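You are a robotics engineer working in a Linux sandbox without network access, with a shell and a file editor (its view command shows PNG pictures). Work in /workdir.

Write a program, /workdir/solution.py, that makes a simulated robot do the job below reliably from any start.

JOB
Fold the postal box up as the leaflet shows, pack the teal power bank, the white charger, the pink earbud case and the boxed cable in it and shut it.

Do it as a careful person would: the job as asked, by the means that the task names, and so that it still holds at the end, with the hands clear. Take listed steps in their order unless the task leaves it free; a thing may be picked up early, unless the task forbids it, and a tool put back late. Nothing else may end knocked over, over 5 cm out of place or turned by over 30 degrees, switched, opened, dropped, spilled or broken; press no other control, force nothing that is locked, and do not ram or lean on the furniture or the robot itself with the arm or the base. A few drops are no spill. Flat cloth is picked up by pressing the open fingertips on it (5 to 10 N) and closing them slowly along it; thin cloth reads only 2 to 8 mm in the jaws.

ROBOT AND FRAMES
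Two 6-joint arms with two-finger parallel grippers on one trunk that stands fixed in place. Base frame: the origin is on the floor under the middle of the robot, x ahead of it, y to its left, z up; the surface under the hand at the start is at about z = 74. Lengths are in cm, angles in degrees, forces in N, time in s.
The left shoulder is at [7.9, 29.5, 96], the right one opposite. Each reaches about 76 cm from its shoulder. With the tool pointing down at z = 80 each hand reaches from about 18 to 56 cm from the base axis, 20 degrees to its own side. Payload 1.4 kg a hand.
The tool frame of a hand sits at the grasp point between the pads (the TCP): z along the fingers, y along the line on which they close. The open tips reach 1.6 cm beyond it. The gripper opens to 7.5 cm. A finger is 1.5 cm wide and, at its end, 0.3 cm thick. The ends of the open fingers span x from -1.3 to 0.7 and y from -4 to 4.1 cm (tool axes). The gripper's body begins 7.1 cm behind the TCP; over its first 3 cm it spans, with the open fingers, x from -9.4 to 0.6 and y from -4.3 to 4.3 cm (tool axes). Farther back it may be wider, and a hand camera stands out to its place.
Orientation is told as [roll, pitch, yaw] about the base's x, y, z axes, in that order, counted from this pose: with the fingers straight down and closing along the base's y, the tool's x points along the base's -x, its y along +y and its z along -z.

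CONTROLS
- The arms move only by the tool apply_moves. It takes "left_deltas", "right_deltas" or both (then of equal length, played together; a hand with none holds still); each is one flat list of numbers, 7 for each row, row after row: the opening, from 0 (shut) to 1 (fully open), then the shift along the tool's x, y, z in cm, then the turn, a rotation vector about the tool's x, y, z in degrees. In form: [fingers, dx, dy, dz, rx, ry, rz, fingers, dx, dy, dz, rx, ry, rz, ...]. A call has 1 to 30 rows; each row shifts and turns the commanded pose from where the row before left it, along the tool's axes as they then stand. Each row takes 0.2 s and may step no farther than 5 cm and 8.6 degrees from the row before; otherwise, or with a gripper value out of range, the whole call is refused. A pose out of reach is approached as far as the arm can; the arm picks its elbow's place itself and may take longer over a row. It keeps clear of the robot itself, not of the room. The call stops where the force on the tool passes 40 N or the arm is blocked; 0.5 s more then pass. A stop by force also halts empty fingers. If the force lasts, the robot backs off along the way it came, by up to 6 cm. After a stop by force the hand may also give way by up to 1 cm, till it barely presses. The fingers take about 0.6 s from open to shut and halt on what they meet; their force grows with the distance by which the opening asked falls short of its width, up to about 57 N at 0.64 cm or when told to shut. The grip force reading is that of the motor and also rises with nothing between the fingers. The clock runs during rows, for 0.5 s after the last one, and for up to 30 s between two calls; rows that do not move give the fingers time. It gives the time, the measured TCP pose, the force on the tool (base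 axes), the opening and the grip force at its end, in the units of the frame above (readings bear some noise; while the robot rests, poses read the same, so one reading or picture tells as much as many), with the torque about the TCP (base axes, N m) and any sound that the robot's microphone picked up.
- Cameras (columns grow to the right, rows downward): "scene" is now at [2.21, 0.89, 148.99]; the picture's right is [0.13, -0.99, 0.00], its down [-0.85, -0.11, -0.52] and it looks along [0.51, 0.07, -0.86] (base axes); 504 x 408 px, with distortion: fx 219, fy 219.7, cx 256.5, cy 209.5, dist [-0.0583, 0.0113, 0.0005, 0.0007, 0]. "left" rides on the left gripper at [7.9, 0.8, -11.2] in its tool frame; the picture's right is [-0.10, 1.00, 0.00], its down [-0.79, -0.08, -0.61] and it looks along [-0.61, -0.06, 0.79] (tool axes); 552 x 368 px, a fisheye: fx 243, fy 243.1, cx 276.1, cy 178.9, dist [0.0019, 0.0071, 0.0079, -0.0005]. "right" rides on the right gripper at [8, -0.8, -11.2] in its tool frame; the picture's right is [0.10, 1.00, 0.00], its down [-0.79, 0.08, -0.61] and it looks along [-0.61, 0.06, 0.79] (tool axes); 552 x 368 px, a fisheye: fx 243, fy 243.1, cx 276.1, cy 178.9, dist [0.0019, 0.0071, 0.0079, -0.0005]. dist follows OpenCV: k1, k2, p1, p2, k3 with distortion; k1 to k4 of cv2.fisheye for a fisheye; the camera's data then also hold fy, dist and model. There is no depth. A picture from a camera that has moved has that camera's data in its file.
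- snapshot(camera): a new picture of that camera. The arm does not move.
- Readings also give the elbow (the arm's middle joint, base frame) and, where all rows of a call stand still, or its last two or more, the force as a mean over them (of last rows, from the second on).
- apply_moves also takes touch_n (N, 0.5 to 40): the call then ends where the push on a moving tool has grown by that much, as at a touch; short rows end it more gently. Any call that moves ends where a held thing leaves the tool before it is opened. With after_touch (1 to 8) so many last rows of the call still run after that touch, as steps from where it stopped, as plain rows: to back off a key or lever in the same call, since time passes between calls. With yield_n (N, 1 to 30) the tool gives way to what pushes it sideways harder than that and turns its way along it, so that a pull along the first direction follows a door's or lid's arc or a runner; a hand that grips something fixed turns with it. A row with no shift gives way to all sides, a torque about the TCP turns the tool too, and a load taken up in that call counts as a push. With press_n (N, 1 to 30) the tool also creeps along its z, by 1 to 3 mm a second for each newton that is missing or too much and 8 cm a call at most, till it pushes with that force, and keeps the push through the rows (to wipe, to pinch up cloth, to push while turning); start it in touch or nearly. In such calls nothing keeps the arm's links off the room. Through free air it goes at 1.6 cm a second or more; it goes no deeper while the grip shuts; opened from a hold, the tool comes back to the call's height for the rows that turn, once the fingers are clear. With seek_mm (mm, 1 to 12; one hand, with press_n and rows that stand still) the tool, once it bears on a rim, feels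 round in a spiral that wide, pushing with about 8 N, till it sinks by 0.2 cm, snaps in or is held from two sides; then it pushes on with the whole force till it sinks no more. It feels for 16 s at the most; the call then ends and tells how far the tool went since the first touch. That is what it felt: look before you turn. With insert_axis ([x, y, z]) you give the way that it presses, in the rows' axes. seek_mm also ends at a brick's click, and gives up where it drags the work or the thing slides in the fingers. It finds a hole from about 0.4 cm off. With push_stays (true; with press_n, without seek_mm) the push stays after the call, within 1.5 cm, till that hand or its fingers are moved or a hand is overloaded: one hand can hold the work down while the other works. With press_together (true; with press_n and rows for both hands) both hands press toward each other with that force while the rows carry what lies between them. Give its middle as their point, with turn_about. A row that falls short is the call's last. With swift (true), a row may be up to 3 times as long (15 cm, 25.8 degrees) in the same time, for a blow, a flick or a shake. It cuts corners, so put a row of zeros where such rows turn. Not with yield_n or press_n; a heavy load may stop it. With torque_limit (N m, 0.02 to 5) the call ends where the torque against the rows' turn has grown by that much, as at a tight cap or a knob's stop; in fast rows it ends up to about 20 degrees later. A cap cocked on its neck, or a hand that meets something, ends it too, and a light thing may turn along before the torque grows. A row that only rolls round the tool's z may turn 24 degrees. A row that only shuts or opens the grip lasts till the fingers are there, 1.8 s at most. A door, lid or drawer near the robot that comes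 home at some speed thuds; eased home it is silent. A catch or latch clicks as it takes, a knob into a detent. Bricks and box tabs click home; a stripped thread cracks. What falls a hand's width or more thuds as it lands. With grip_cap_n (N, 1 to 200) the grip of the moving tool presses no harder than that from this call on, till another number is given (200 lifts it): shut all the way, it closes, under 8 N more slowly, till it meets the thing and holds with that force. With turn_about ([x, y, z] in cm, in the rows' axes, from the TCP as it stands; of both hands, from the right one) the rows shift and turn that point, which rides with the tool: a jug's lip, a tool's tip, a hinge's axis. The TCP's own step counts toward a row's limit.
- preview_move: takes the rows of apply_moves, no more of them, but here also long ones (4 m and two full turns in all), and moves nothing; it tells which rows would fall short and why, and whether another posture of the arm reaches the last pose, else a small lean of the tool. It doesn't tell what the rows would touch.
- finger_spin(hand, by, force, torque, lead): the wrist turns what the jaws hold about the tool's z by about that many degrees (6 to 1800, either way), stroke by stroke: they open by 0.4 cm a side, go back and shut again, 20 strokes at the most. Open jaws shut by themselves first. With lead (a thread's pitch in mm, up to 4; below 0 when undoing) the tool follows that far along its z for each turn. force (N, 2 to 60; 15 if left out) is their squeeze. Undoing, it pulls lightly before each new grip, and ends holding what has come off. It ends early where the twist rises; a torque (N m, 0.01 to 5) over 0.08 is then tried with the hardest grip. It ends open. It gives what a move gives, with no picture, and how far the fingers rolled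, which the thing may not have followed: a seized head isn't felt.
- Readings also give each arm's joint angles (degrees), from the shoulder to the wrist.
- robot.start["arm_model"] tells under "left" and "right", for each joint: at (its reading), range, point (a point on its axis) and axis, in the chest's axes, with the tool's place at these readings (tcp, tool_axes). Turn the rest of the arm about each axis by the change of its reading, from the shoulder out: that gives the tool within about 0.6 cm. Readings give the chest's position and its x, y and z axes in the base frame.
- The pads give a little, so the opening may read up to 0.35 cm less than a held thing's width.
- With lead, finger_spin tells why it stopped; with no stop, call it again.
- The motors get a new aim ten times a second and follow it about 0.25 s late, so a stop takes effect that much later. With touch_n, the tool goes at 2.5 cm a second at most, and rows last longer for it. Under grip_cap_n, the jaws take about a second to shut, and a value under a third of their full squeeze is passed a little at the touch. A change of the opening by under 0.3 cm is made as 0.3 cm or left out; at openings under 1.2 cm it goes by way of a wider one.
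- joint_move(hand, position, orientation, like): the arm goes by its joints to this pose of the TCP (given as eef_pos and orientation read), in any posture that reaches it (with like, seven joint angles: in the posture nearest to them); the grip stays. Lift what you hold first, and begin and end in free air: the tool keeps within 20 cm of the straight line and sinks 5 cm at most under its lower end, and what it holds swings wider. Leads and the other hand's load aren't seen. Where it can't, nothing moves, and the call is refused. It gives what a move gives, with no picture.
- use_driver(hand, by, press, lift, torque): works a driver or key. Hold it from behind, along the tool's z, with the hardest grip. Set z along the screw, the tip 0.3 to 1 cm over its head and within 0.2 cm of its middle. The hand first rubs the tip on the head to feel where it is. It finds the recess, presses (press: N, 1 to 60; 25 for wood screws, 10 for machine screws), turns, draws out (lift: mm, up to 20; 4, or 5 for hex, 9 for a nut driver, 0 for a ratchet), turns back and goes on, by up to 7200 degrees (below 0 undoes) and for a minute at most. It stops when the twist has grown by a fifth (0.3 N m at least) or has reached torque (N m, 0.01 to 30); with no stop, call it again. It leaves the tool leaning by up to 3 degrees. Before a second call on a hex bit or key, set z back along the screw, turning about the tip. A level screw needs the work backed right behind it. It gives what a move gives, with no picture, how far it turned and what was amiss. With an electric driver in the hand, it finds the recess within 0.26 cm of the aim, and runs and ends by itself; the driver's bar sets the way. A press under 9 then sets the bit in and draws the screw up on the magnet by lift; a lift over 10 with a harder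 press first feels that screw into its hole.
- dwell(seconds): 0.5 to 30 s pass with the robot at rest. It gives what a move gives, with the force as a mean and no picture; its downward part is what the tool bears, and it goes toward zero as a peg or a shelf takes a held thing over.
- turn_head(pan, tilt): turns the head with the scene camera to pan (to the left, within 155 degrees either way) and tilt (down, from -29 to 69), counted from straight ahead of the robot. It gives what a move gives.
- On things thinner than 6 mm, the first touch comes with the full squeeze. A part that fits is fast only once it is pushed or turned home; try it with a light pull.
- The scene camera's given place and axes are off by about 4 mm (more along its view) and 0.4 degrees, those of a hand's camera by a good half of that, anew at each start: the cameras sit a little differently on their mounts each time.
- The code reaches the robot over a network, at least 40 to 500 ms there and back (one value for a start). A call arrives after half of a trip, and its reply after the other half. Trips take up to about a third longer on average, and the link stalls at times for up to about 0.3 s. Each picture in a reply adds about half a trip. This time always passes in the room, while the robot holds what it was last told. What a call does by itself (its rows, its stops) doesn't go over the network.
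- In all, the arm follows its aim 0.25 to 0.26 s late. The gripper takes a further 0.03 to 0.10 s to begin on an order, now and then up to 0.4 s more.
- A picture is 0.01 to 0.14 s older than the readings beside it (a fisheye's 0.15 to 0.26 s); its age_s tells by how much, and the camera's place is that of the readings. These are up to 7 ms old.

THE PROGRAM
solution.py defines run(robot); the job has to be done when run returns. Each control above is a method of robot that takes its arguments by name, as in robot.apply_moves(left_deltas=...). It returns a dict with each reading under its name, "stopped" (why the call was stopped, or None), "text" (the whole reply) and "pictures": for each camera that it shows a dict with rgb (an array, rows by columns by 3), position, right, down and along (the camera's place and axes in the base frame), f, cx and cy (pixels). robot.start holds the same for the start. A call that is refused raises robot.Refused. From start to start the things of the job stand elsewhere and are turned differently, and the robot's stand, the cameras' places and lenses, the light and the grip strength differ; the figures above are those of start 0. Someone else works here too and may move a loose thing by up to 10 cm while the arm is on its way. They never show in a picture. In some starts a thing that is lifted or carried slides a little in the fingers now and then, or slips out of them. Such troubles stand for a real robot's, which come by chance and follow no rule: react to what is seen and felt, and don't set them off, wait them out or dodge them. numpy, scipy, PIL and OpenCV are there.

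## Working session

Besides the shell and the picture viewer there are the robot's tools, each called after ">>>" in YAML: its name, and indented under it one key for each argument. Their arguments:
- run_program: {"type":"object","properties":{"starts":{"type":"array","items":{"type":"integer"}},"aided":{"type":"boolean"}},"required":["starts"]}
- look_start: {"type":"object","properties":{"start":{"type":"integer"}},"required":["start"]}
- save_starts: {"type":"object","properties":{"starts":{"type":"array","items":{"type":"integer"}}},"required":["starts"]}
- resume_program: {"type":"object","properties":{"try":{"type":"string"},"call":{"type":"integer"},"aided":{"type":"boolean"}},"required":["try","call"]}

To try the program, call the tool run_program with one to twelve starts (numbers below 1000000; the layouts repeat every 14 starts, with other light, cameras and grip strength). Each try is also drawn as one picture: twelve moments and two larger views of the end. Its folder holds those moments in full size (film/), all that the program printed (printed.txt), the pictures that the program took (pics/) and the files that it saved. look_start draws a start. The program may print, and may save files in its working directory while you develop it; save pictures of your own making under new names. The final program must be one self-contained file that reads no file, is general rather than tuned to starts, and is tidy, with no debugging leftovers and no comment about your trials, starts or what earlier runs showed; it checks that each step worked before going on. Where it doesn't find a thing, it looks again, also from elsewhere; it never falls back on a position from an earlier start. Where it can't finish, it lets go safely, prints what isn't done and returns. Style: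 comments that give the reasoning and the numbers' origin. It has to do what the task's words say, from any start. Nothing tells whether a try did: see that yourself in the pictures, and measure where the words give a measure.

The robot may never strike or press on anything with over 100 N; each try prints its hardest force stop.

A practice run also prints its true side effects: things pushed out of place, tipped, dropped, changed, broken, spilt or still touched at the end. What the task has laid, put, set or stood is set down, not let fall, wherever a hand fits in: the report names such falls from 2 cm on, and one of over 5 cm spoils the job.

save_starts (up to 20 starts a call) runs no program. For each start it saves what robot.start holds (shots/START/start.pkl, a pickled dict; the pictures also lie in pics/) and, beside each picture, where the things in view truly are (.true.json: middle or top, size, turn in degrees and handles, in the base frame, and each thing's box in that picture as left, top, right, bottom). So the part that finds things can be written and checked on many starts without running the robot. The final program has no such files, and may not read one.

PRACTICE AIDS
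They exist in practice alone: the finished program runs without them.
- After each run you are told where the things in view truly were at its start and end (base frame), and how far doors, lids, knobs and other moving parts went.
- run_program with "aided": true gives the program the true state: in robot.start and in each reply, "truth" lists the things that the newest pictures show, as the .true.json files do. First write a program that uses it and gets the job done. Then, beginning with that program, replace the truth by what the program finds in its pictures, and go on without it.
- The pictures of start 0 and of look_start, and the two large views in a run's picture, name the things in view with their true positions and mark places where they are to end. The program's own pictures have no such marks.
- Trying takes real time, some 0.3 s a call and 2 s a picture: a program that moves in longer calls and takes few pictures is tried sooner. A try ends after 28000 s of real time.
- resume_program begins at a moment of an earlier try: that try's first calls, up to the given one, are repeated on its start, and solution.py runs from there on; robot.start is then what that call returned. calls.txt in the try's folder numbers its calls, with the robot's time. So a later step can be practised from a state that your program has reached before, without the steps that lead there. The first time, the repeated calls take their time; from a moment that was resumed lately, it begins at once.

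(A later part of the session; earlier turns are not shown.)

>>> run_program:
  starts: [42,43,44,45,46,47,48,49,50,51,52,53]
  aided: true

```text
start 42: the program ran to its end; ended at 1551 s after 1159 calls; force stops 0; side effects: none; picture: runs/111_start42/film.png
truly, at the start (base frame, cm): postal box middle [42.1, -12.9, 74.1], turned 176.0 degrees; teal power bank middle [62.7, 11.8, 75.7], turned 148.0 degrees; postal box inside top [42.0, -13.1, 74.3], turned 176.0 degrees; white charger middle [55.9, 16.0, 75.7], turned 148.0 degrees; pink earbud case middle [49.6, 20.0, 75.7], turned 148.0 degrees; boxed cable middle [42.8, 24.2, 75.6], turned 148.0 degrees; postal box right front ear middle [31.3, -0.9, 74.1], turned to -0.0 degrees (shut 90.0, open 0.0); postal box right side middle [30.5, -12.1, 74.1], turned to 0.0 degrees (shut 90.0, open 0.0); work tray middle [52.9, 18.4, 74.3], turned 148.0 degrees; postal box front wall middle [42.8, -1.8, 74.1], turned to -0.0 degrees (shut 90.0, open 0.0); postal box inner wall middle [43.2, 3.6, 74.1], turned to 0.0 degrees (shut 90.0, open 0.0); postal box wall top middle [43.0, 0.9, 74.1], turned to -0.0 degrees (shut 90.0, open 0.0); postal box right back ear middle [29.8, -23.1, 74.1], turned to 0.0 degrees (shut 90.0, open 0.0); postal box back wall middle [41.3, -23.9, 74.1], turned to -0.0 degrees (shut 90.0, open 0.0); postal box left front ear middle [54.4, -2.5, 74.1], turned to -0.0 degrees (shut 90.0, open 0.0); postal box left side middle [53.6, -13.7, 74.1], turned to 0.0 degrees (shut 90.0, open 0.0)
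truly, at the end (base frame, cm): postal box middle [39.2, -5.3, 74.1], turned -180.0 degrees; teal power bank middle [62.7, 11.8, 75.7], turned 148.0 degrees; postal box inside top [39.2, -5.4, 74.3], turned -180.0 degrees; white charger middle [55.9, 16.0, 75.7], turned 148.0 degrees; pink earbud case middle [35.5, -1.2, 75.3], turned 89.0 degrees; boxed cable middle [42.9, -1.9, 75.2], turned 90.0 degrees; work tray middle [52.9, 18.4, 74.3], turned 148.0 degrees; postal box lid flap middle [39.3, -30.3, 89.3], turned to 51.4 degrees (shut 90.0, open 0.0); postal box wall top middle [39.2, 3.1, 79.0], turned to 79.0 degrees (shut 90.0, open 0.0); postal box front wall middle [39.2, 3.4, 76.6], turned to 89.5 degrees (shut 90.0, open 0.0); postal box inner wall middle [39.2, 2.7, 76.7], turned to 100.0 degrees (shut 90.0, open 0.0); postal box right lid wing middle [30.5, -23.2, 83.7], turned to 88.8 degrees (shut 90.0, open 0.0); postal box left side middle [48.4, -5.3, 76.6], turned to 89.6 degrees (shut 90.0, open 0.0); postal box lid middle [39.3, -24.2, 82.1], turned to 5.8 degrees (shut 90.0, open 0.0); postal box left back ear middle [45.7, -13.7, 76.6], turned to 88.5 degrees (shut 90.0, open 0.0); postal box left lid wing middle [48.1, -23.2, 83.7], turned to 84.9 degrees (shut 90.0, open 0.0)
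truly, parts that move: postal box right front ear turns from 90 (shut) to 0 (open) degrees: -0 at the start, -6.9 to 129.7 on the way, 89.6 at the end; postal box right side turns from 90 (shut) to 0 (open) degrees: 0 at the start, 0 to 137.9 on the way, 91.1 at the end; postal box front wall turns from 90 (shut) to 0 (open) degrees: -0 at the start, -0 to 90.6 on the way, 89.5 at the end; postal box inner wall turns from 90 (shut) to 0 (open) degrees: 0 at the start, 0 to 108.6 on the way, 100 at the end; postal box wall top turns from 90 (shut) to 0 (open) degrees: -0 at the start, -0.1 to 98.2 on the way, 79 at the end; postal box right back ear turns from 90 (shut) to 0 (open) degrees: 0 at the start, -6.9 to 172 on the way, 89.9 at the end; postal box back wall turns from 90 (shut) to 0 (open) degrees: -0 at the start, -1.1 to 37.2 on the way, 34.2 at the end; postal box left front ear turns from 90 (shut) to 0 (open) degrees: -0 at the start, -0 to 117.5 on the way, 89.6 at the end

[ns@7] 9/10 24/26 40/40 76/75 80/80 
[fs@145] 6/5 10/11 22/22 35/34 49/49 72/70 75/74 
[bring@363] p 
[fe@382] 61/62,86 69/68,86 76/59,68 
[bring@412] 
[front@422] clicks 2 92/90,80,99 
[fbe@490] 50/51 88/89 
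[nbe@524] 51/51 90/90 
[back@561] 36,7/35,6 
[fw@579] 90/85 
[nw@594] STOP travel pose is now the measured one 89/89 
[tuck@608] 55/52 
[stock@628] boxe in 
[stock@651] pink in 
[stock@674] whit 
[stock@684] whit 
[stock@694] whit 
[stock@704] whit 
[stock@714] whit 
[stock@724] whit 
[stock@734] whit 
[stock@744] whit 
[stock@754] whit 
[stock@764] whit 
[stock@774] whit 
[stock@784] whit 
[stock@794] whit 
[stock@804] whit Setback: the things do not get into the box

[stock@826] whit 
[stock@836] whit 
[stock@846] whit 
[stock@856] whit 
[stock@866] whit 
[stock@876] whit 
[stock@886] whit 
[stock@896] whit 
[stock@906] whit 
[stock@916] whit 
[stock@926] whit 
[stock@936] whit 
[stock@946] whit 
[stock@956] whit 
[stock@966] whit 
[stock@976] whit Setback: the things do not get into the box

[stock@998] whit 
[stock@1008] whit 
[stock@1018] whit 
[stock@1028] whit 
[stock@1038] whit 
[stock@1048] whit 
[stock@1058] whit 
[stock@1068] whit 
[stock@1078] whit 
[stock@1088] whit 
[stock@1098] whit 
[stock@1108] whit 
[stock@1118] whit 
[stock@1128] whit 
[stock@1138] whit 
[stock@1148] whit Setback: the things do not get into the box
END 1159 90,34,6,51,89,85

start 43: the program ran to its end; ended at 61 s after 30 calls; force stops 0; side effects: none; picture: runs/111_start43/film.png
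truly, at the start (base frame, cm): postal box middle [35.1, -6.6, 74.1], turned -164.0 degrees; teal power bank middle [55.1, 28.7, 75.7], turned -170.0 degrees; postal box inside top [35.2, -6.7, 74.3], turned -164.0 degrees; white charger middle [47.3, 27.3, 75.7], turned -170.0 degrees; pink earbud case middle [40.0, 26.1, 75.7], turned -170.0 degrees; boxed cable middle [32.1, 24.8, 75.6], turned -170.0 degrees; postal box right front ear middle [20.9, 1.1, 74.1], turned to -0.0 degrees (shut 90.0, open 0.0); postal box front wall middle [32.1, 4.1, 74.1], turned to -0.0 degrees (shut 90.0, open 0.0); postal box wall top middle [31.4, 6.7, 74.1], turned to -0.0 degrees (shut 90.0, open 0.0); postal box right side middle [24.0, -9.7, 74.1], turned to 0.0 degrees (shut 90.0, open 0.0); postal box inner wall middle [30.6, 9.3, 74.1], turned to 0.0 degrees (shut 90.0, open 0.0); work tray middle [43.4, 27.1, 74.3], turned -170.0 degrees; postal box left front ear middle [43.2, 7.4, 74.1], turned to -0.0 degrees (shut 90.0, open 0.0); postal box right back ear middle [27.0, -20.3, 74.1], turned to 0.0 degrees (shut 90.0, open 0.0); postal box left side middle [46.3, -3.4, 74.1], turned to 0.0 degrees (shut 90.0, open 0.0); postal box back wall middle [38.1, -17.2, 74.1], turned to -0.0 degrees (shut 90.0, open 0.0)
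truly, at the end (base frame, cm): postal box middle [35.1, -6.6, 74.1], turned -164.0 degrees; teal power bank middle [55.1, 28.7, 75.7], turned -170.0 degrees; postal box inside top [35.2, -6.7, 74.3], turned -164.0 degrees; white charger middle [47.3, 27.3, 75.7], turned -170.0 degrees; pink earbud case middle [40.0, 26.1, 75.7], turned -170.0 degrees; boxed cable middle [32.1, 24.8, 75.6], turned -170.0 degrees; postal box back wall middle [38.1, -17.2, 74.1], turned to -0.0 degrees (shut 90.0, open 0.0); postal box left side middle [46.3, -3.4, 74.1], turned to 0.0 degrees (shut 90.0, open 0.0); postal box left back ear middle [49.2, -14.0, 74.1], turned to 0.0 degrees (shut 90.0, open 0.0); postal box right side middle [24.0, -9.7, 74.1], turned to 0.0 degrees (shut 90.0, open 0.0); postal box front wall middle [32.1, 4.1, 74.1], turned to -0.0 degrees (shut 90.0, open 0.0); postal box right back ear middle [27.0, -20.3, 74.1], turned to 0.0 degrees (shut 90.0, open 0.0); postal box wall top middle [31.4, 6.7, 74.1], turned to -0.0 degrees (shut 90.0, open 0.0); postal box left front ear middle [43.2, 7.4, 74.1], turned to -0.0 degrees (shut 90.0, open 0.0); postal box lid middle [41.0, -27.4, 74.1], turned to 0.0 degrees (shut 90.0, open 0.0); postal box right front ear middle [20.9, 1.1, 74.1], turned to -0.0 degrees (shut 90.0, open 0.0)
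truly, parts that move: postal box right front ear turns from 90 (shut) to 0 (open) degrees: -0 at the start, -0 to -0 on the way, -0 at the end; postal box front wall turns from 90 (shut) to 0 (open) degrees: -0 at the start, -0 to -0 on the way, -0 at the end; postal box wall top turns from 90 (shut) to 0 (open) degrees: -0 at the start, -0 to -0 on the way, -0 at the end; postal box right side turns from 90 (shut) to 0 (open) degrees: 0 at the start, 0 to 0 on the way, 0 at the end; postal box inner wall turns from 90 (shut) to 0 (open) degrees: 0 at the start, 0 to 0 on the way, 0 at the end; postal box left front ear turns from 90 (shut) to 0 (open) degrees: -0 at the start, -0 to -0 on the way, -0 at the end; postal box right back ear turns from 90 (shut) to 0 (open) degrees: 0 at the start, 0 to 0 on the way, 0 at the end; postal box left side turns from 90 (shut) to 0 (open) degrees: 0 at the start, 0 to 0 on the way, 0 at the end
<v2 0.00 0.9> Setback: the box does not look as it should
<v4 0.00 0.9> Setback: the box does not look as it should
<v6 0.00 0.9> Setback: the box does not look as it should
END 30 -0,-0,0,0?,0?,0?

start 44: the program ran to its end; ended at 1214 s after 846 calls; force stops 3, the hardest at 45 N; side effects: return box lid is still touched; picture: runs/111_start44/film.png
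truly, at the start (base frame, cm): postal box middle [35.9, -11.2, 74.1], turned -159.0 degrees; teal power bank middle [39.8, 27.6, 75.7], turned -26.0 degrees; postal box inside top [36.0, -11.4, 74.3], turned -159.0 degrees; white charger middle [47.0, 24.1, 75.7], turned -26.0 degrees; pink earbud case middle [53.6, 20.8, 75.7], turned -26.0 degrees; boxed cable middle [60.8, 17.3, 75.6], turned -26.0 degrees; postal box front wall middle [31.8, -0.9, 74.1], turned to -0.0 degrees (shut 90.0, open 0.0); postal box wall top middle [30.8, 1.6, 74.1], turned to -0.0 degrees (shut 90.0, open 0.0); postal box right front ear middle [21.0, -5.0, 74.1], turned to -0.0 degrees (shut 90.0, open 0.0); postal box inner wall middle [29.9, 4.1, 74.1], turned to 0.0 degrees (shut 90.0, open 0.0); postal box right side middle [25.1, -15.4, 74.1], turned to 0.0 degrees (shut 90.0, open 0.0); postal box left front ear middle [42.5, 3.5, 74.1], turned to -0.0 degrees (shut 90.0, open 0.0); work tray middle [50.2, 22.0, 74.3], turned -26.0 degrees; postal box left side middle [46.7, -7.0, 74.1], turned to 0.0 degrees (shut 90.0, open 0.0); postal box back wall middle [40.0, -21.5, 74.1], turned to -0.0 degrees (shut 90.0, open 0.0); postal box right back ear middle [29.2, -25.7, 74.1], turned to 0.0 degrees (shut 90.0, open 0.0)
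truly, at the end (base frame, cm): postal box middle [39.7, 6.1, 74.1], turned 179.0 degrees; teal power bank middle [42.8, 1.7, 75.3], turned -91.0 degrees; postal box inside top [39.7, 5.9, 74.3], turned 179.0 degrees; white charger middle [35.1, 1.4, 75.3], turned 177.0 degrees; pink earbud case middle [36.4, 9.4, 75.3], turned -88.0 degrees; boxed cable middle [44.0, 8.6, 75.2], turned -91.0 degrees; postal box wall top middle [39.9, 14.5, 79.0], turned to 79.8 degrees (shut 90.0, open 0.0); postal box inner wall middle [39.9, 14.1, 76.7], turned to 99.2 degrees (shut 90.0, open 0.0); postal box front wall middle [39.9, 14.8, 76.6], turned to 89.5 degrees (shut 90.0, open 0.0); postal box back wall middle [39.5, -4.4, 75.7], turned to 41.0 degrees (shut 90.0, open 0.0); postal box right front ear middle [33.6, 14.6, 76.6], turned to 89.9 degrees (shut 90.0, open 0.0); postal box lid middle [39.5, -4.2, 85.2], turned to 62.9 degrees (shut 90.0, open 0.0); postal box left back ear middle [46.1, -2.4, 76.6], turned to 89.6 degrees (shut 90.0, open 0.0); postal box right back ear middle [33.1, -2.3, 76.6], turned to 85.1 degrees (shut 90.0, open 0.0); postal box right side middle [30.5, 6.3, 76.6], turned to 88.6 degrees (shut 90.0, open 0.0); postal box left lid wing middle [48.4, -2.5, 85.1], turned to 87.1 degrees (shut 90.0, open 0.0)
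truly, parts that move: postal box front wall turns from 90 (shut) to 0 (open) degrees: -0 at the start, -0 to 90.6 on the way, 89.5 at the end; postal box wall top turns from 90 (shut) to 0 (open) degrees: -0 at the start, -0.1 to 98.3 on the way, 79.8 at the end; postal box right front ear turns from 90 (shut) to 0 (open) degrees: -0 at the start, -0.7 to 133.1 on the way, 89.9 at the end; postal box inner wall turns from 90 (shut) to 0 (open) degrees: 0 at the start, 0 to 110.2 on the way, 99.2 at the end; postal box right side turns from 90 (shut) to 0 (open) degrees: 0 at the start, 0 to 134.6 on the way, 88.6 at the end; postal box left front ear turns from 90 (shut) to 0 (open) degrees: -0 at the start, -0.1 to 121.7 on the way, 89.6 at the end; postal box left side turns from 90 (shut) to 0 (open) degrees: 0 at the start, 0 to 134.1 on the way, 88.8 at the end; postal box back wall turns from 90 (shut) to 0 (open) degrees: -0 at the start, -0 to 55.7 on the way, 41 at the end

[ns@7] 5/6 6/8 11/14 27/29 37/38 70/72 77/78 
[fs@204] 13/11 32/27 44/39 72/71 79/77 
[bring@349] p 
[fe@368] 69/69,86 76/64,70 
[bring@392] 
[front@402] clicks 2 92/90,80,99 
[fbe@455] 50/52 87/90 
[nbe@491] 51/51 88/88 
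[back@527] STOP raise_back  7 (right hand): force 40 N  25,25/22,28 
[fw@547] 89/87 
[nw@563] 92/88 
[tuck@576] 49/48 
[stock@595] teal in 
[stock@630] whit in 
[stock@653] pink in 
[stock@675] boxe hook 
[stock@688] boxe hook 
[stock@701] boxe in 
[stock@724] 
[shut@727] STOP swing_lid  7 (right hand): force 45 N  <v89 0.67 10.9> Setback: the lid does not come down

[shut@764] STOP swing_lid 30 (right hand): force 45 N  <v95 0.63 11.0> Setback: the lid does not come down

[shut@811] <v101 0.65 9.8> Setback: the lid does not come down
END 846 90,41,63,47?,72?,87

start 45: the program ran to its end; ended at 863 s after 599 calls; force stops 0; side effects: return box front is still touched; return box inner is still touched; picture: runs/111_start45/film.png
truly, at the start (base frame, cm): postal box middle [48.0, -6.6, 74.1], turned -178.0 degrees; teal power bank middle [50.2, 21.2, 75.7], turned 24.0 degrees; postal box inside top [48.0, -6.8, 74.3], turned -178.0 degrees; white charger middle [57.5, 24.5, 75.7], turned 24.0 degrees; pink earbud case middle [64.3, 27.4, 75.7], turned 24.0 degrees; boxed cable middle [71.6, 30.6, 75.6], turned 24.0 degrees; postal box right side middle [36.5, -7.0, 74.1], turned to 0.0 degrees (shut 90.0, open 0.0); postal box right front ear middle [36.1, 4.2, 74.1], turned to -0.0 degrees (shut 90.0, open 0.0); postal box right back ear middle [36.8, -18.0, 74.1], turned to 0.0 degrees (shut 90.0, open 0.0); postal box front wall middle [47.7, 4.4, 74.1], turned to -0.0 degrees (shut 90.0, open 0.0); postal box inner wall middle [47.5, 9.9, 74.1], turned to 0.0 degrees (shut 90.0, open 0.0); postal box wall top middle [47.6, 7.2, 74.1], turned to -0.0 degrees (shut 90.0, open 0.0); postal box back wall middle [48.4, -17.7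, 74.1], turned to -0.0 degrees (shut 90.0, open 0.0); postal box right lid wing middle [38.1, -28.9, 74.1], turned to 0.0 degrees (shut 90.0, open 0.0); work tray middle [61.2, 25.6, 74.3], turned 24.0 degrees; postal box lid middle [48.7, -28.3, 74.1], turned to 0.0 degrees (shut 90.0, open 0.0)
truly, at the end (base frame, cm): postal box middle [38.7, -5.3, 76.3], turned 135.0 degrees; teal power bank middle [50.2, 21.2, 75.7], turned 24.0 degrees; postal box inside top [38.7, -5.3, 76.4], turned 135.0 degrees; white charger middle [57.5, 24.5, 75.7], turned 24.0 degrees; pink earbud case middle [64.3, 27.4, 75.7], turned 24.0 degrees; boxed cable middle [71.6, 30.6, 75.6], turned 24.0 degrees; postal box inner wall middle [44.7, 0.6, 76.8], turned to 99.2 degrees (shut 90.0, open 0.0); postal box front wall middle [45.2, 1.1, 76.5], turned to 89.6 degrees (shut 90.0, open 0.0); postal box wall top middle [45.4, 1.3, 78.9], turned to 81.2 degrees (shut 90.0, open 0.0); postal box right front ear middle [40.6, 5.2, 76.5], turned to 89.6 degrees (shut 90.0, open 0.0); postal box right side middle [32.8, 1.6, 78.6], turned to 91.2 degrees (shut 90.0, open 0.0); postal box left side middle [45.6, -11.4, 78.6], turned to 88.8 degrees (shut 90.0, open 0.0); postal box lid flap middle [22.7, -21.1, 96.5], turned to -6.0 degrees (shut 90.0, open 0.0); postal box right lid wing middle [19.5, -9.4, 88.8], turned to 0.6 degrees (shut 90.0, open 0.0); postal box right back ear middle [28.9, -6.0, 80.6], turned to 89.5 degrees (shut 90.0, open 0.0); postal box left back ear middle [38.0, -15.1, 80.7], turned to 89.2 degrees (shut 90.0, open 0.0)
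truly, parts that move: postal box right side turns from 90 (shut) to 0 (open) degrees: 0 at the start, 0 to 136.5 on the way, 91.2 at the end; postal box right front ear turns from 90 (shut) to 0 (open) degrees: -0 at the start, -4 to 129.2 on the way, 89.6 at the end; postal box right back ear turns from 90 (shut) to 0 (open) degrees: 0 at the start, -4 to 170.6 on the way, 89.5 at the end; postal box front wall turns from 90 (shut) to 0 (open) degrees: -0 at the start, -0 to 90.6 on the way, 89.6 at the end; postal box inner wall turns from 90 (shut) to 0 (open) degrees: 0 at the start, 0 to 108.5 on the way, 99.2 at the end; postal box wall top turns from 90 (shut) to 0 (open) degrees: -0 at the start, -0.1 to 98.4 on the way, 81.2 at the end; postal box back wall turns from 90 (shut) to 0 (open) degrees: -0 at the start, -0.3 to 37.6 on the way, 37.6 at the end; postal box right lid wing turns from 90 (shut) to 0 (open) degrees: 0 at the start, 0 to 0.7 on the way, 0.6 at the end

[ns@7] 10/13 17/19 44/44 69/72 75/78 77/80 
[fs@192] 11/10 23/21 40/37 72/71 77/76 
[bring@336] p 
[fe@355] 68/68,86 73/64,68 
[bring@377] 
[front@387] clicks 2 92/90,81,98 
[fbe@456] 50/51 87/89 
[nbe@492] 53/52 89/90 
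[back@528] 38,7/38,7 
[fw@546] 88/87 
[nw@562] STOP travel robot's body; short by STOP settle robot's body; short by STOP twist robot's body; short by STOP twist robot's body; short by STOP twist robot's body; short by -1/1 STOP travel robot's body; short by STOP settle robot's body; short by STOP twist robot's body; short by STOP twist robot's body; short by -2/1 STOP travel robot's body; short by STOP settle robot's body; short by STOP twist robot's body; short by STOP twist robot's body; short by

start 46: the program ran to its end; ended at 911 s after 718 calls; force stops 0; side effects: return box front is still touched; return box inner is still touched; picture: runs/111_start46/film.png
truly, at the start (base frame, cm): postal box middle [44.1, -13.5, 74.1], turned 174.0 degrees; teal power bank middle [61.0, 15.6, 75.7], turned 169.0 degrees; postal box inside top [44.1, -13.7, 74.3], turned 174.0 degrees; white charger middle [53.1, 17.0, 75.7], turned 169.0 degrees; pink earbud case middle [45.9, 18.5, 75.7], turned 169.0 degrees; boxed cable middle [38.0, 20.1, 75.6], turned 169.0 degrees; postal box right side middle [32.6, -12.3, 74.1], turned to 0.0 degrees (shut 90.0, open 0.0); postal box right front ear middle [33.8, -1.1, 74.1], turned to -0.0 degrees (shut 90.0, open 0.0); postal box front wall middle [45.3, -2.5, 74.1], turned to -0.0 degrees (shut 90.0, open 0.0); postal box right back ear middle [31.5, -23.3, 74.1], turned to 0.0 degrees (shut 90.0, open 0.0); postal box wall top middle [45.5, 0.2, 74.1], turned to -0.0 degrees (shut 90.0, open 0.0); postal box inner wall middle [45.8, 2.9, 74.1], turned to 0.0 degrees (shut 90.0, open 0.0); postal box back wall middle [42.9, -24.6, 74.1], turned to -0.0 degrees (shut 90.0, open 0.0); work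 tray middle [49.5, 18.2, 74.3], turned 169.0 degrees; postal box left side middle [55.6, -14.7, 74.1], turned to 0.0 degrees (shut 90.0, open 0.0); postal box left front ear middle [56.8, -3.6, 74.1], turned to -0.0 degrees (shut 90.0, open 0.0)
truly, at the end (base frame, cm): postal box middle [39.5, -5.4, 76.1], turned 134.0 degrees; teal power bank middle [61.0, 15.6, 75.7], turned 169.0 degrees; postal box inside top [39.4, -5.5, 76.3], turned 134.0 degrees; white charger middle [53.1, 17.0, 75.7], turned 169.0 degrees; pink earbud case middle [45.9, 18.5, 75.7], turned 169.0 degrees; boxed cable middle [38.0, 20.1, 75.6], turned 169.0 degrees; postal box inner wall middle [45.5, 0.5, 76.8], turned to 101.5 degrees (shut 90.0, open 0.0); postal box front wall middle [45.9, 0.9, 76.5], turned to 89.7 degrees (shut 90.0, open 0.0); postal box wall top middle [46.1, 1.0, 79.0], turned to 78.9 degrees (shut 90.0, open 0.0); postal box right front ear middle [41.4, 5.1, 76.6], turned to 89.6 degrees (shut 90.0, open 0.0); postal box right side middle [33.5, 1.5, 78.4], turned to 90.0 degrees (shut 90.0, open 0.0); postal box left side middle [46.3, -11.6, 78.4], turned to 89.5 degrees (shut 90.0, open 0.0); postal box lid flap middle [23.1, -21.3, 96.0], turned to -7.1 degrees (shut 90.0, open 0.0); postal box right lid wing middle [20.1, -9.5, 88.4], turned to 0.3 degrees (shut 90.0, open 0.0); work tray middle [49.5, 18.2, 74.3], turned 169.0 degrees; postal box right back ear middle [29.5, -6.1, 80.3], turned to 87.9 degrees (shut 90.0, open 0.0)
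truly, parts that move: postal box right side turns from 90 (shut) to 0 (open) degrees: 0 at the start, 0 to 134 on the way, 90 at the end; postal box right front ear turns from 90 (shut) to 0 (open) degrees: -0 at the start, -0.1 to 129.2 on the way, 89.6 at the end; postal box front wall turns from 90 (shut) to 0 (open) degrees: -0 at the start, -0 to 90.6 on the way, 89.7 at the end; postal box right back ear turns from 90 (shut) to 0 (open) degrees: 0 at the start, -0.2 to 167.5 on the way, 87.9 at the end; postal box wall top turns from 90 (shut) to 0 (open) degrees: -0 at the start, -0.1 to 97.1 on the way, 78.9 at the end; postal box inner wall turns from 90 (shut) to 0 (open) degrees: 0 at the start, -0.1 to 108.9 on the way, 101.5 at the end; postal box back wall turns from 90 (shut) to 0 (open) degrees: -0 at the start, -1.1 to 36.8 on the way, 36.8 at the end; postal box left side turns from 90 (shut) to 0 (open) degrees: 0 at the start, 0 to 135 on the way, 89.5 at the end

[ns@7] 8/10 8/11 9/12 11/15 36/36 72/73 75/75 
[fs@251] 1/0 1/1 13/11 16/16 30/27 77/76 74/76 
[bring@452] p 
[fe@471] 60/60,84 68/68,85 78/63,68 
[bring@501] 
[front@511] clicks 2 92/90,80,100 
[fbe@577] 50/51 87/89 
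[nbe@612] 51/51 87/88 
[back@648] 37,7/38,7 
[fw@666] 91/89 
[nw@682] STOP travel robot's body; short by STOP settle robot's body; short by STOP twist robot's body; short by STOP twist robot's body; short by -1/0 STOP travel robot's body; short by STOP settle robot's body; short by STOP twist robot's body; short by STOP twist robot's body; short by STOP twist robot's body; short by -1/0 STOP travel robot's body; short by STOP settle robot's body; short by STOP twist robot's body; short by STOP twist robot's body; short by

start 47: the program ran to its end; ended at 1394 s after 1053 calls; force stops 0; side effects: none; picture: runs/111_start47/film.png
truly, at the start (base frame, cm): postal box middle [49.1, -19.5, 74.1], turned 158.0 degrees; teal power bank middle [57.5, 8.3, 75.7], turned 148.0 degrees; postal box inside top [49.1, -19.7, 74.3], turned 158.0 degrees; white charger middle [50.6, 12.5, 75.7], turned 148.0 degrees; pink earbud case middle [44.4, 16.5, 75.7], turned 148.0 degrees; boxed cable middle [37.6, 20.8, 75.6], turned 148.0 degrees; postal box right side middle [38.4, -15.2, 74.1], turned to 0.0 degrees (shut 90.0, open 0.0); postal box right front ear middle [42.6, -4.8, 74.1], turned to -0.0 degrees (shut 90.0, open 0.0); postal box right back ear middle [34.3, -25.4, 74.1], turned to 0.0 degrees (shut 90.0, open 0.0); postal box front wall middle [53.3, -9.3, 74.1], turned to -0.0 degrees (shut 90.0, open 0.0); postal box wall top middle [54.3, -6.7, 74.1], turned to -0.0 degrees (shut 90.0, open 0.0); postal box inner wall middle [55.3, -4.2, 74.1], turned to 0.0 degrees (shut 90.0, open 0.0); postal box back wall middle [45.0, -29.8, 74.1], turned to -0.0 degrees (shut 90.0, open 0.0); work tray middle [47.7, 14.9, 74.3], turned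 148.0 degrees; postal box right lid wing middle [31.2, -36.0, 74.1], turned to 0.0 degrees (shut 90.0, open 0.0); postal box left side middle [59.9, -23.9, 74.1], turned to 0.0 degrees (shut 90.0, open 0.0)
truly, at the end (base frame, cm): postal box back wall middle [39.4, -11.9, 76.6], turned to 87.5 degrees (shut 90.0, open 0.0); work tray middle [47.7, 14.9, 74.3], turned 148.0 degrees; postal box wall top middle [40.1, 5.2, 79.0], turned to 79.5 degrees (shut 90.0, open 0.0); postal box front wall middle [40.1, 5.5, 76.6], turned to 89.5 degrees (shut 90.0, open 0.0); postal box right lid wing middle [31.0, -3.3, 76.7], turned to 88.1 degrees (shut 90.0, open 0.0); postal box inner wall middle [40.1, 4.8, 76.7], turned to 99.6 degrees (shut 90.0, open 0.0); postal box right side middle [30.6, -2.8, 76.6], turned to 89.6 degrees (shut 90.0, open 0.0); postal box lid middle [39.7, -3.9, 78.6], turned to 94.8 degrees (shut 90.0, open 0.0)
truly, parts that move: postal box right side turns from 90 (shut) to 0 (open) degrees: 0 at the start, 0 to 135.7 on the way, 89.6 at the end; postal box right front ear turns from 90 (shut) to 0 (open) degrees: -0 at the start, -2.5 to 124.1 on the way, 89.6 at the end; postal box right back ear turns from 90 (shut) to 0 (open) degrees: 0 at the start, -2.5 to 171 on the way, 89.6 at the end; postal box front wall turns from 90 (shut) to 0 (open) degrees: -0 at the start, -0 to 90.6 on the way, 89.5 at the end; postal box wall top turns from 90 (shut) to 0 (open) degrees: -0 at the start, -0.1 to 95.9 on the way, 79.5 at the end; postal box inner wall turns from 90 (shut) to 0 (open) degrees: 0 at the start, -0.1 to 111.2 on the way, 99.6 at the end; postal box back wall turns from 90 (shut) to 0 (open) degrees: -0 at the start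, -0.5 to 90.6 on the way, 87.5 at the end; postal box right lid wing turns from 90 (shut) to 0 (open) degrees: 0 at the start, 0 to 163 on the way, 88.1 at the end

[ns@7] 3/5 5/7 5/7 15/18 29/32 45/46 75/75 79/79 
[fs@231] 2/2 4/3 3/3 3/4 5/3 6/5 22/14 23/22 40/37 70/71 73/73 
[bring@534] p 
[fe@553] 62/62,86 68/68,86 60/60,67 77/70,65 
[bring@595] 
[front@605] clicks 2 92/90,80,99 
[fbe@659] 50/52 88/89 
[nbe@695] 52/51 89/90 
[back@732] 36,7/37,6 
[fw@750] 88/86 
[nw@766] STOP travel robot's body; short by 89/88 
[tuck@780] 51/50 
[stock@800] boxe in 
[stock@822] pink in 
[stock@843] whit in 
[stock@866] teal hook 
[stock@879] teal in 
[stock@903] 
[shut@906] ajar 1/85,73,42 ajar 78/52,51,42 Setback: the lid does not stay shut

[shut@985] ajar -2/88,95,86? ajar -2/88,95,86? END 1053 90,88,95,86?,88,87?
The box is folded, packed and shut.

start 48: the program ran to its end; ended at 842 s after 690 calls; force stops 0; side effects: return box front is still touched; return box inner is still touched; picture: runs/111_start48/film.png
truly, at the start (base frame, cm): postal box middle [45.8, -15.0, 74.1], turned -178.0 degrees; teal power bank middle [52.9, 14.8, 75.7], turned 5.0 degrees; postal box inside top [45.8, -15.2, 74.3], turned -178.0 degrees; white charger middle [60.8, 15.6, 75.7], turned 5.0 degrees; pink earbud case middle [68.2, 16.1, 75.7], turned 5.0 degrees; boxed cable middle [76.2, 16.8, 75.6], turned 5.0 degrees; postal box right front ear middle [33.8, -4.3, 74.1], turned to -0.0 degrees (shut 90.0, open 0.0); postal box right side middle [34.2, -15.5, 74.1], turned to 0.0 degrees (shut 90.0, open 0.0); postal box front wall middle [45.4, -4.0, 74.1], turned to -0.0 degrees (shut 90.0, open 0.0); postal box wall top middle [45.2, -1.2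, 74.1], turned to -0.0 degrees (shut 90.0, open 0.0); postal box right back ear middle [34.7, -26.5, 74.1], turned to 0.0 degrees (shut 90.0, open 0.0); postal box inner wall middle [45.1, 1.5, 74.1], turned to 0.0 degrees (shut 90.0, open 0.0); postal box back wall middle [46.2, -26.1, 74.1], turned to -0.0 degrees (shut 90.0, open 0.0); postal box left front ear middle [56.9, -3.4, 74.1], turned to -0.0 degrees (shut 90.0, open 0.0); postal box left side middle [57.3, -14.6, 74.1], turned to 0.0 degrees (shut 90.0, open 0.0); postal box right lid wing middle [36.1, -37.4, 74.1], turned to 0.0 degrees (shut 90.0, open 0.0)
truly, at the end (base frame, cm): postal box middle [39.7, -4.8, 76.3], turned 135.0 degrees; teal power bank middle [52.9, 14.8, 75.7], turned 5.0 degrees; postal box inside top [39.6, -4.8, 76.5], turned 135.0 degrees; white charger middle [60.8, 15.6, 75.7], turned 5.0 degrees; pink earbud case middle [68.2, 16.1, 75.7], turned 5.0 degrees; boxed cable middle [76.2, 16.8, 75.6], turned 5.0 degrees; postal box inner wall middle [45.6, 1.1, 77.1], turned to 102.3 degrees (shut 90.0, open 0.0); postal box front wall middle [46.1, 1.6, 76.8], turned to 89.7 degrees (shut 90.0, open 0.0); postal box wall top middle [46.2, 1.7, 79.3], turned to 78.1 degrees (shut 90.0, open 0.0); postal box right front ear middle [41.5, 5.7, 76.9], turned to 89.6 degrees (shut 90.0, open 0.0); postal box right side middle [33.6, 2.1, 78.7], turned to 90.4 degrees (shut 90.0, open 0.0); postal box left side middle [46.5, -10.9, 78.6], turned to 90.9 degrees (shut 90.0, open 0.0); postal box lid flap middle [22.6, -21.7, 95.1], turned to -7.0 degrees (shut 90.0, open 0.0); postal box right lid wing middle [19.9, -9.6, 87.9], turned to 0.0 degrees (shut 90.0, open 0.0);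 postal box right back ear middle [29.6, -5.7, 80.4], turned to 86.1 degrees (shut 90.0, open 0.0); postal box left back ear middle [38.7, -14.7, 80.3], turned to 89.1 degrees (shut 90.0, open 0.0)
truly, parts that move: postal box right front ear turns from 90 (shut) to 0 (open) degrees: -0 at the start, -0.2 to 123.1 on the way, 89.6 at the end; postal box right side turns from 90 (shut) to 0 (open) degrees: 0 at the start, 0 to 130.9 on the way, 90.4 at the end; postal box front wall turns from 90 (shut) to 0 (open) degrees: -0 at the start, -0 to 90.7 on the way, 89.7 at the end; postal box wall top turns from 90 (shut) to 0 (open) degrees: -0 at the start, -0.1 to 90.8 on the way, 78.1 at the end; postal box right back ear turns from 90 (shut) to 0 (open) degrees: 0 at the start, -1.4 to 164.3 on the way, 86.1 at the end; postal box inner wall turns from 90 (shut) to 0 (open) degrees: 0 at the start, -0.1 to 108.6 on the way, 102.3 at the end; postal box back wall turns from 90 (shut) to 0 (open) degrees: -0 at the start, -1.7 to 36 on the way, 36 at the end; postal box left front ear turns from 90 (shut) to 0 (open) degrees: -0 at the start, -0.4 to 119.5 on the way, 89.6 at the end

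[ns@7] 5/5 6/6 9/9 29/29 71/72 72/74 
[fs@193] 4/4 7/6 6/5 21/18 35/32 70/72 73/72 
[bring@396] p 
[fe@415] 54/56,84 64/65,84 77/61,66 
[bring@448] 
[front@458] clicks 2 93/90,79,100 
[fbe@546] 50/52 88/89 
[nbe@584] 49/50 85/86 
[back@621] 36,6/36,6 
[fw@639] 89/88 
[nw@655] STOP travel robot's body; short by STOP settle robot's body; short by STOP twist robot's body; short by STOP twist robot's body; short by STOP twist robot's body; short by -0/0 STOP travel robot's body; short by STOP settle robot's body; short by STOP twist robot's body; short by STOP twist robot's body; short by STOP twist robot's body; short by -0/0 STOP travel robot's body; short by STOP settle robot's body; short by STOP twist robot's body; short by

start 49: the program ran to its end; ended at 1687 s after 1309 calls; force stops 1, the hardest at 40 N; side effects: none; picture: runs/111_start49/film.png
truly, at the start (base frame, cm): postal box middle [44.7, -15.3, 74.1], turned 162.0 degrees; teal power bank middle [32.6, 18.9, 75.7], turned 9.0 degrees; postal box inside top [44.6, -15.5, 74.3], turned 162.0 degrees; white charger middle [40.5, 20.3, 75.7], turned 9.0 degrees; pink earbud case middle [47.8, 21.4, 75.7], turned 9.0 degrees; boxed cable middle [55.7, 22.7, 75.6], turned 9.0 degrees; postal box right side middle [33.7, -11.7, 74.1], turned to 0.0 degrees (shut 90.0, open 0.0); work tray middle [44.3, 20.4, 74.3], turned 9.0 degrees; postal box right front ear middle [37.2, -1.0, 74.1], turned to -0.0 degrees (shut 90.0, open 0.0); postal box right back ear middle [30.2, -22.1, 74.1], turned to 0.0 degrees (shut 90.0, open 0.0); postal box front wall middle [48.2, -4.8, 74.1], turned to -0.0 degrees (shut 90.0, open 0.0); postal box back wall middle [41.2, -25.8, 74.1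], turned to -0.0 degrees (shut 90.0, open 0.0); postal box wall top middle [49.0, -2.2, 74.1], turned to -0.0 degrees (shut 90.0, open 0.0); postal box inner wall middle [49.9, 0.4, 74.1], turned to 0.0 degrees (shut 90.0, open 0.0); postal box right lid wing middle [27.7, -32.8, 74.1], turned to 0.0 degrees (shut 90.0, open 0.0); postal box left side middle [55.7, -18.9, 74.1], turned to 0.0 degrees (shut 90.0, open 0.0)
truly, at the end (base frame, cm): postal box middle [38.8, -4.1, 74.1], turned -177.0 degrees; teal power bank middle [41.3, -7.4, 75.3], turned 93.0 degrees; postal box inside top [38.8, -4.3, 74.3], turned -177.0 degrees; white charger middle [33.9, -6.3, 75.3], turned 1.0 degrees; pink earbud case middle [34.5, -0.1, 75.3], turned 95.0 degrees; boxed cable middle [42.0, -0.8, 75.2], turned 94.0 degrees; postal box lid middle [39.4, -13.5, 85.8], turned to 53.1 degrees (shut 90.0, open 0.0); postal box wall top middle [38.3, 4.2, 79.0], turned to 79.4 degrees (shut 90.0, open 0.0); postal box front wall middle [38.3, 4.6, 76.6], turned to 89.5 degrees (shut 90.0, open 0.0); postal box right lid wing middle [30.5, -12.2, 85.6], turned to 87.6 degrees (shut 90.0, open 0.0); postal box inner wall middle [38.3, 3.8, 76.7], turned to 99.6 degrees (shut 90.0, open 0.0); postal box back wall middle [39.4, -14.2, 76.1], turned to 52.2 degrees (shut 90.0, open 0.0); postal box lid flap middle [39.2, -10.5, 95.4], turned to 10.2 degrees (shut 90.0, open 0.0); postal box right back ear middle [32.8, -12.9, 76.6], turned to 88.1 degrees (shut 90.0, open 0.0); postal box left lid wing middle [47.9, -11.1, 85.6], turned to 89.4 degrees (shut 90.0, open 0.0); work tray middle [44.3, 20.4, 74.3], turned 9.0 degrees
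truly, parts that move: postal box right side turns from 90 (shut) to 0 (open) degrees: 0 at the start, 0 to 133.1 on the way, 89 at the end; postal box right front ear turns from 90 (shut) to 0 (open) degrees: -0 at the start, -0.1 to 122.3 on the way, 89.6 at the end; postal box right back ear turns from 90 (shut) to 0 (open) degrees: 0 at the start, -0.1 to 168.4 on the way, 88.1 at the end; postal box front wall turns from 90 (shut) to 0 (open) degrees: -0 at the start, -0 to 90.6 on the way, 89.5 at the end; postal box back wall turns from 90 (shut) to 0 (open) degrees: -0 at the start, -1.4 to 90.6 on the way, 52.2 at the end; postal box wall top turns from 90 (shut) to 0 (open) degrees: -0 at the start, -0 to 98.1 on the way, 79.4 at the end; postal box inner wall turns from 90 (shut) to 0 (open) degrees: 0 at the start, 0 to 108.4 on the way, 99.6 at the end; postal box right lid wing turns from 90 (shut) to 0 (open) degrees: 0 at the start, 0 to 161.5 on the way, 87.6 at the end

[ns@7] 8/9 8/10 13/13 26/28 40/40 75/75 76/76 
[fs@206] 5/4 15/10 26/21 40/35 71/72 77/77 
[bring@368] p 
[fe@387] 63/64,85 71/62,71 
[bring@409] 
[front@419] STOP seat_tabs w 2 (left hand): force 40 N  clicks 2 92/90,79,100 
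[fbe@487] 51/52 89/90 
[nbe@522] 51/51 88/89 
[back@558] 37,7/37,6 
[fw@576] 92/90 
[nw@592] STOP travel robot's body; short by 91/88 
[tuck@607] 53/51 
[stock@628] teal in 
[stock@649] whit in 
[stock@670] pink in 
[stock@691] boxe in 
[stock@713] 
[shut@716] ajar 0/84,70,23 ajar 77/52,52,23 Setback: the lid does not stay shut

[shut@793] ajar 19/85,76,20 ajar 13/85,74,24 ajar 22/85,74,26 ajar 22/85,74,29 ajar -6/85,74,32 ajar 76/52,53,32 Setback: the lid does not stay shut

[shut@1051] ajar 23/85,74,30 ajar 22/85,73,32 ajar 12/85,74,29 ajar 12/85,74,28 ajar 17/85,74,10 ajar 76/52,53,10 Setback: the lid does not stay shut
END 1309 90,52,53,10,88,89

start 50: the program ran to its end; ended at 1848 s after 1244 calls; force stops 1, the hardest at 40 N; side effects: none; picture: runs/111_start50/film.png
truly, at the start (base frame, cm): postal box middle [37.4, -21.5, 74.1], turned 167.0 degrees; teal power bank middle [68.8, 14.3, 75.7], turned -170.0 degrees; postal box inside top [37.3, -21.7, 74.3], turned 167.0 degrees; white charger middle [60.9, 12.8, 75.7], turned -170.0 degrees; pink earbud case middle [53.6, 11.7, 75.7], turned -170.0 degrees; boxed cable middle [45.7, 10.3, 75.6], turned -170.0 degrees; postal box right side middle [26.1, -19.0, 74.1], turned to 0.0 degrees (shut 90.0, open 0.0); postal box right front ear middle [28.6, -8.0, 74.1], turned to -0.0 degrees (shut 90.0, open 0.0); postal box front wall middle [39.8, -10.7, 74.1], turned to -0.0 degrees (shut 90.0, open 0.0); postal box wall top middle [40.4, -8.1, 74.1], turned to -0.0 degrees (shut 90.0, open 0.0); postal box right back ear middle [23.7, -29.8, 74.1], turned to 0.0 degrees (shut 90.0, open 0.0); postal box inner wall middle [41.0, -5.4, 74.1], turned to -0.0 degrees (shut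 90.0, open 0.0); postal box back wall middle [35.0, -32.4, 74.1], turned to -0.0 degrees (shut 90.0, open 0.0); postal box left side middle [48.7, -24.1, 74.1], turned to 0.0 degrees (shut 90.0, open 0.0); postal box left front ear middle [51.1, -13.1, 74.1], turned to -0.0 degrees (shut 90.0, open 0.0); postal box left back ear middle [46.2, -34.8, 74.1], turned to 0.0 degrees (shut 90.0, open 0.0)
truly, at the end (base frame, cm): postal box middle [39.8, -8.2, 74.1], turned -180.0 degrees; teal power bank middle [68.8, 14.3, 75.7], turned -170.0 degrees; postal box inside top [39.8, -8.4, 74.3], turned -180.0 degrees; white charger middle [34.8, -12.2, 75.3], turned -180.0 degrees; pink earbud case middle [35.5, -4.5, 75.3], turned -104.0 degrees; boxed cable middle [43.3, -4.9, 75.2], turned -90.0 degrees; work tray middle [57.1, 12.7, 74.3], turned -170.0 degrees; postal box lid flap middle [39.8, -34.3, 88.2], turned to 49.5 degrees (shut 90.0, open 0.0); postal box right lid wing middle [31.0, -26.7, 83.1], turned to 88.6 degrees (shut 90.0, open 0.0); postal box lid middle [39.8, -27.6, 81.5], turned to 4.7 degrees (shut 90.0, open 0.0); postal box left lid wing middle [48.5, -26.7, 83.1], turned to 88.1 degrees (shut 90.0, open 0.0); postal box left side middle [48.9, -8.2, 76.6], turned to 90.7 degrees (shut 90.0, open 0.0); postal box right back ear middle [33.3, -16.6, 76.6], turned to 87.5 degrees (shut 90.0, open 0.0); postal box back wall middle [39.8, -18.9, 75.4], turned to 31.3 degrees (shut 90.0, open 0.0); postal box wall top middle [39.8, 0.2, 79.0], turned to 80.5 degrees (shut 90.0, open 0.0); postal box front wall middle [39.8, 0.5, 76.6], turned to 89.5 degrees (shut 90.0, open 0.0)
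truly, parts that move: postal box right side turns from 90 (shut) to 0 (open) degrees: 0 at the start, 0 to 136.2 on the way, 88.8 at the end; postal box right front ear turns from 90 (shut) to 0 (open) degrees: -0 at the start, -3.3 to 121.5 on the way, 89.6 at the end; postal box front wall turns from 90 (shut) to 0 (open) degrees: -0 at the start, -0 to 90.6 on the way, 89.5 at the end; postal box wall top turns from 90 (shut) to 0 (open) degrees: -0 at the start, -0.1 to 96.5 on the way, 80.5 at the end; postal box right back ear turns from 90 (shut) to 0 (open) degrees: 0 at the start, -3.3 to 169.2 on the way, 87.5 at the end; postal box inner wall turns from 90 (shut) to 0 (open) degrees: -0 at the start, -0 to 108.8 on the way, 98.5 at the end; postal box back wall turns from 90 (shut) to 0 (open) degrees: -0 at the start, -0.8 to 36.3 on the way, 31.3 at the end; postal box left side turns from 90 (shut) to 0 (open) degrees: 0 at the start, 0 to 134.3 on the way, 90.7 at the end

[ns@7] 2/4 5/7 7/8 8/9 9/11 26/26 38/37 71/71 78/78 
[fs@246] 5/6 15/12 30/27 42/42 71/72 76/77 
[bring@430] p 
[fe@449] 63/63,84 63/56,71 
[bring@472] 
[front@482] STOP seat_tabs w 2 (left hand): force 40 N  clicks 0 92/90,82,97 
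[fbe@580] 50/51 84/87 92/93 
[nbe@629] 50/50 86/88 
[back@666] 37,5/37,6 
[fw@684] 89/88 
[nw@700] STOP travel robot's body; short by STOP settle robot's body; short by 88/89 
[tuck@713] 52/50 
[stock@732] boxe in 
[stock@753] pink in 
[stock@786] whit 
[stock@795] whit 
[stock@804] whit 
[stock@813] whit 
[stock@822] whit 
[stock@831] whit 
[stock@840] whit 
[stock@849] whit 
[stock@858] whit 
[stock@867] whit 
[stock@876] whit 
[stock@885] whit 
[stock@894] whit 
[stock@903] whit Setback: the things do not get into the box

[stock@924] whit 
[stock@933] whit 
[stock@942] whit 
[stock@951] whit 
[stock@960] whit 
[stock@969] whit 
[stock@978] whit 
[stock@987] whit 
[stock@996] whit 
[stock@1005] whit 
[stock@1014] whit 
[stock@1023] whit 
[stock@1032] whit 
[stock@1041] whit 
[stock@1050] whit 
[stock@1059] whit Setback: the things do not get into the box

[stock@1080] whit hook 
[stock@1093] whit in 
[stock@1117] teal 
[stock@1126] teal 
[stock@1135] teal 
[stock@1144] teal 
[stock@1153] teal 
[stock@1162] teal 
[stock@1171] teal 
[stock@1180] teal 
[stock@1189] teal 
[stock@1198] teal 
[stock@1207] teal 
[stock@1216] teal 
[stock@1225] teal 
[stock@1234] teal Setback: the things do not get into the box
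END 1244 90,31,5,50,89,88

start 51: the program ran to its end; ended at 786 s after 593 calls; force stops 0; side effects: return box front is still touched; return box inner is still touched; picture: runs/111_start51/film.png
truly, at the start (base frame, cm): postal box middle [44.7, -12.9, 74.1], turned 174.0 degrees; teal power bank middle [60.9, 16.0, 75.7], turned 163.0 degrees; postal box inside top [44.7, -13.1, 74.3], turned 174.0 degrees; white charger middle [53.2, 18.3, 75.7], turned 163.0 degrees; pink earbud case middle [46.2, 20.6, 75.7], turned 163.0 degrees; boxed cable middle [38.6, 23.0, 75.6], turned 163.0 degrees; postal box right side middle [33.2, -11.7, 74.1], turned to 0.0 degrees (shut 90.0, open 0.0); postal box right back ear middle [32.1, -22.7, 74.1], turned to 0.0 degrees (shut 90.0, open 0.0); postal box right front ear middle [34.4, -0.5, 74.1], turned to -0.0 degrees (shut 90.0, open 0.0); postal box back wall middle [43.6, -23.9, 74.1], turned to -0.0 degrees (shut 90.0, open 0.0); postal box front wall middle [45.9, -1.9, 74.1], turned to -0.0 degrees (shut 90.0, open 0.0); postal box wall top middle [46.2, 0.8, 74.1], turned to -0.0 degrees (shut 90.0, open 0.0); postal box inner wall middle [46.5, 3.5, 74.1], turned to 0.0 degrees (shut 90.0, open 0.0); postal box right lid wing middle [31.9, -33.6, 74.1], turned to 0.0 degrees (shut 90.0, open 0.0); postal box left side middle [56.2, -14.1, 74.1], turned to 0.0 degrees (shut 90.0, open 0.0); postal box lid middle [42.5, -34.4, 74.1], turned to 0.0 degrees (shut 90.0, open 0.0)
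truly, at the end (base frame, cm): postal box middle [39.6, -5.2, 76.4], turned 135.0 degrees; teal power bank middle [60.9, 16.0, 75.7], turned 163.0 degrees; postal box inside top [39.5, -5.3, 76.6], turned 135.0 degrees; white charger middle [53.2, 18.3, 75.7], turned 163.0 degrees; pink earbud case middle [46.2, 20.6, 75.7], turned 163.0 degrees; boxed cable middle [38.6, 23.0, 75.6], turned 163.0 degrees; postal box inner wall middle [45.5, 0.7, 76.9], turned to 104.0 degrees (shut 90.0, open 0.0); postal box front wall middle [45.9, 1.1, 76.6], turned to 89.7 degrees (shut 90.0, open 0.0); postal box wall top middle [46.1, 1.4, 79.1], turned to 76.3 degrees (shut 90.0, open 0.0); postal box right front ear middle [41.2, 5.4, 76.6], turned to 89.6 degrees (shut 90.0, open 0.0); postal box right side middle [33.5, 1.7, 78.7], turned to 88.7 degrees (shut 90.0, open 0.0); postal box left side middle [46.5, -11.3, 78.9], turned to 89.1 degrees (shut 90.0, open 0.0); postal box lid flap middle [23.3, -21.3, 96.6], turned to -6.4 degrees (shut 90.0, open 0.0); postal box right lid wing middle [20.2, -9.6, 88.8], turned to 0.5 degrees (shut 90.0, open 0.0); postal box right back ear middle [29.6, -5.9, 80.9], turned to 88.4 degrees (shut 90.0, open 0.0); postal box left back ear middle [38.9, -15.1, 81.0], turned to 88.8 degrees (shut 90.0, open 0.0)
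truly, parts that move: postal box right side turns from 90 (shut) to 0 (open) degrees: 0 at the start, 0 to 136.2 on the way, 88.7 at the end; postal box right back ear turns from 90 (shut) to 0 (open) degrees: 0 at the start, -3.4 to 170.1 on the way, 88.4 at the end; postal box right front ear turns from 90 (shut) to 0 (open) degrees: -0 at the start, -3.4 to 121 on the way, 89.6 at the end; postal box back wall turns from 90 (shut) to 0 (open) degrees: -0 at the start, -0.6 to 35.6 on the way, 35.6 at the end; postal box front wall turns from 90 (shut) to 0 (open) degrees: -0 at the start, -0.1 to 90.6 on the way, 89.7 at the end; postal box wall top turns from 90 (shut) to 0 (open) degrees: -0 at the start, -0.1 to 96.2 on the way, 76.3 at the end; postal box inner wall turns from 90 (shut) to 0 (open) degrees: 0 at the start, 0 to 109.5 on the way, 104 at the end; postal box right lid wing turns from 90 (shut) to 0 (open) degrees: 0 at the start, 0 to 0.7 on the way, 0.5 at the end

[ns@7] 10/12 40/38 72/74 77/79 
[fs@136] 2/1 15/13 32/30 37/35 69/70 73/75 77/79 
[bring@314] p 
[fe@333] 59/59,84 66/66,85 75/64,72 
[bring@366] 
[front@376] clicks 2 92/90,79,100 
[fbe@440] 50/51 87/89 
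[nbe@476] 52/51 87/88 
[back@512] 37,8/37,7 
[fw@530] 88/87 
[nw@545] STOP travel robot's body; short by STOP settle robot's body; short by STOP twist robot's body; short by STOP twist robot's body; short by STOP twist robot's body; short by -1/1 STOP travel robot's body; short by STOP settle robot's body; short by STOP twist robot's body; short by STOP twist robot's body; short by -1/0 STOP travel robot's body; short by STOP settle robot's body; short by STOP twist robot's body; short by -1/0 STOP travel robot's body; short by

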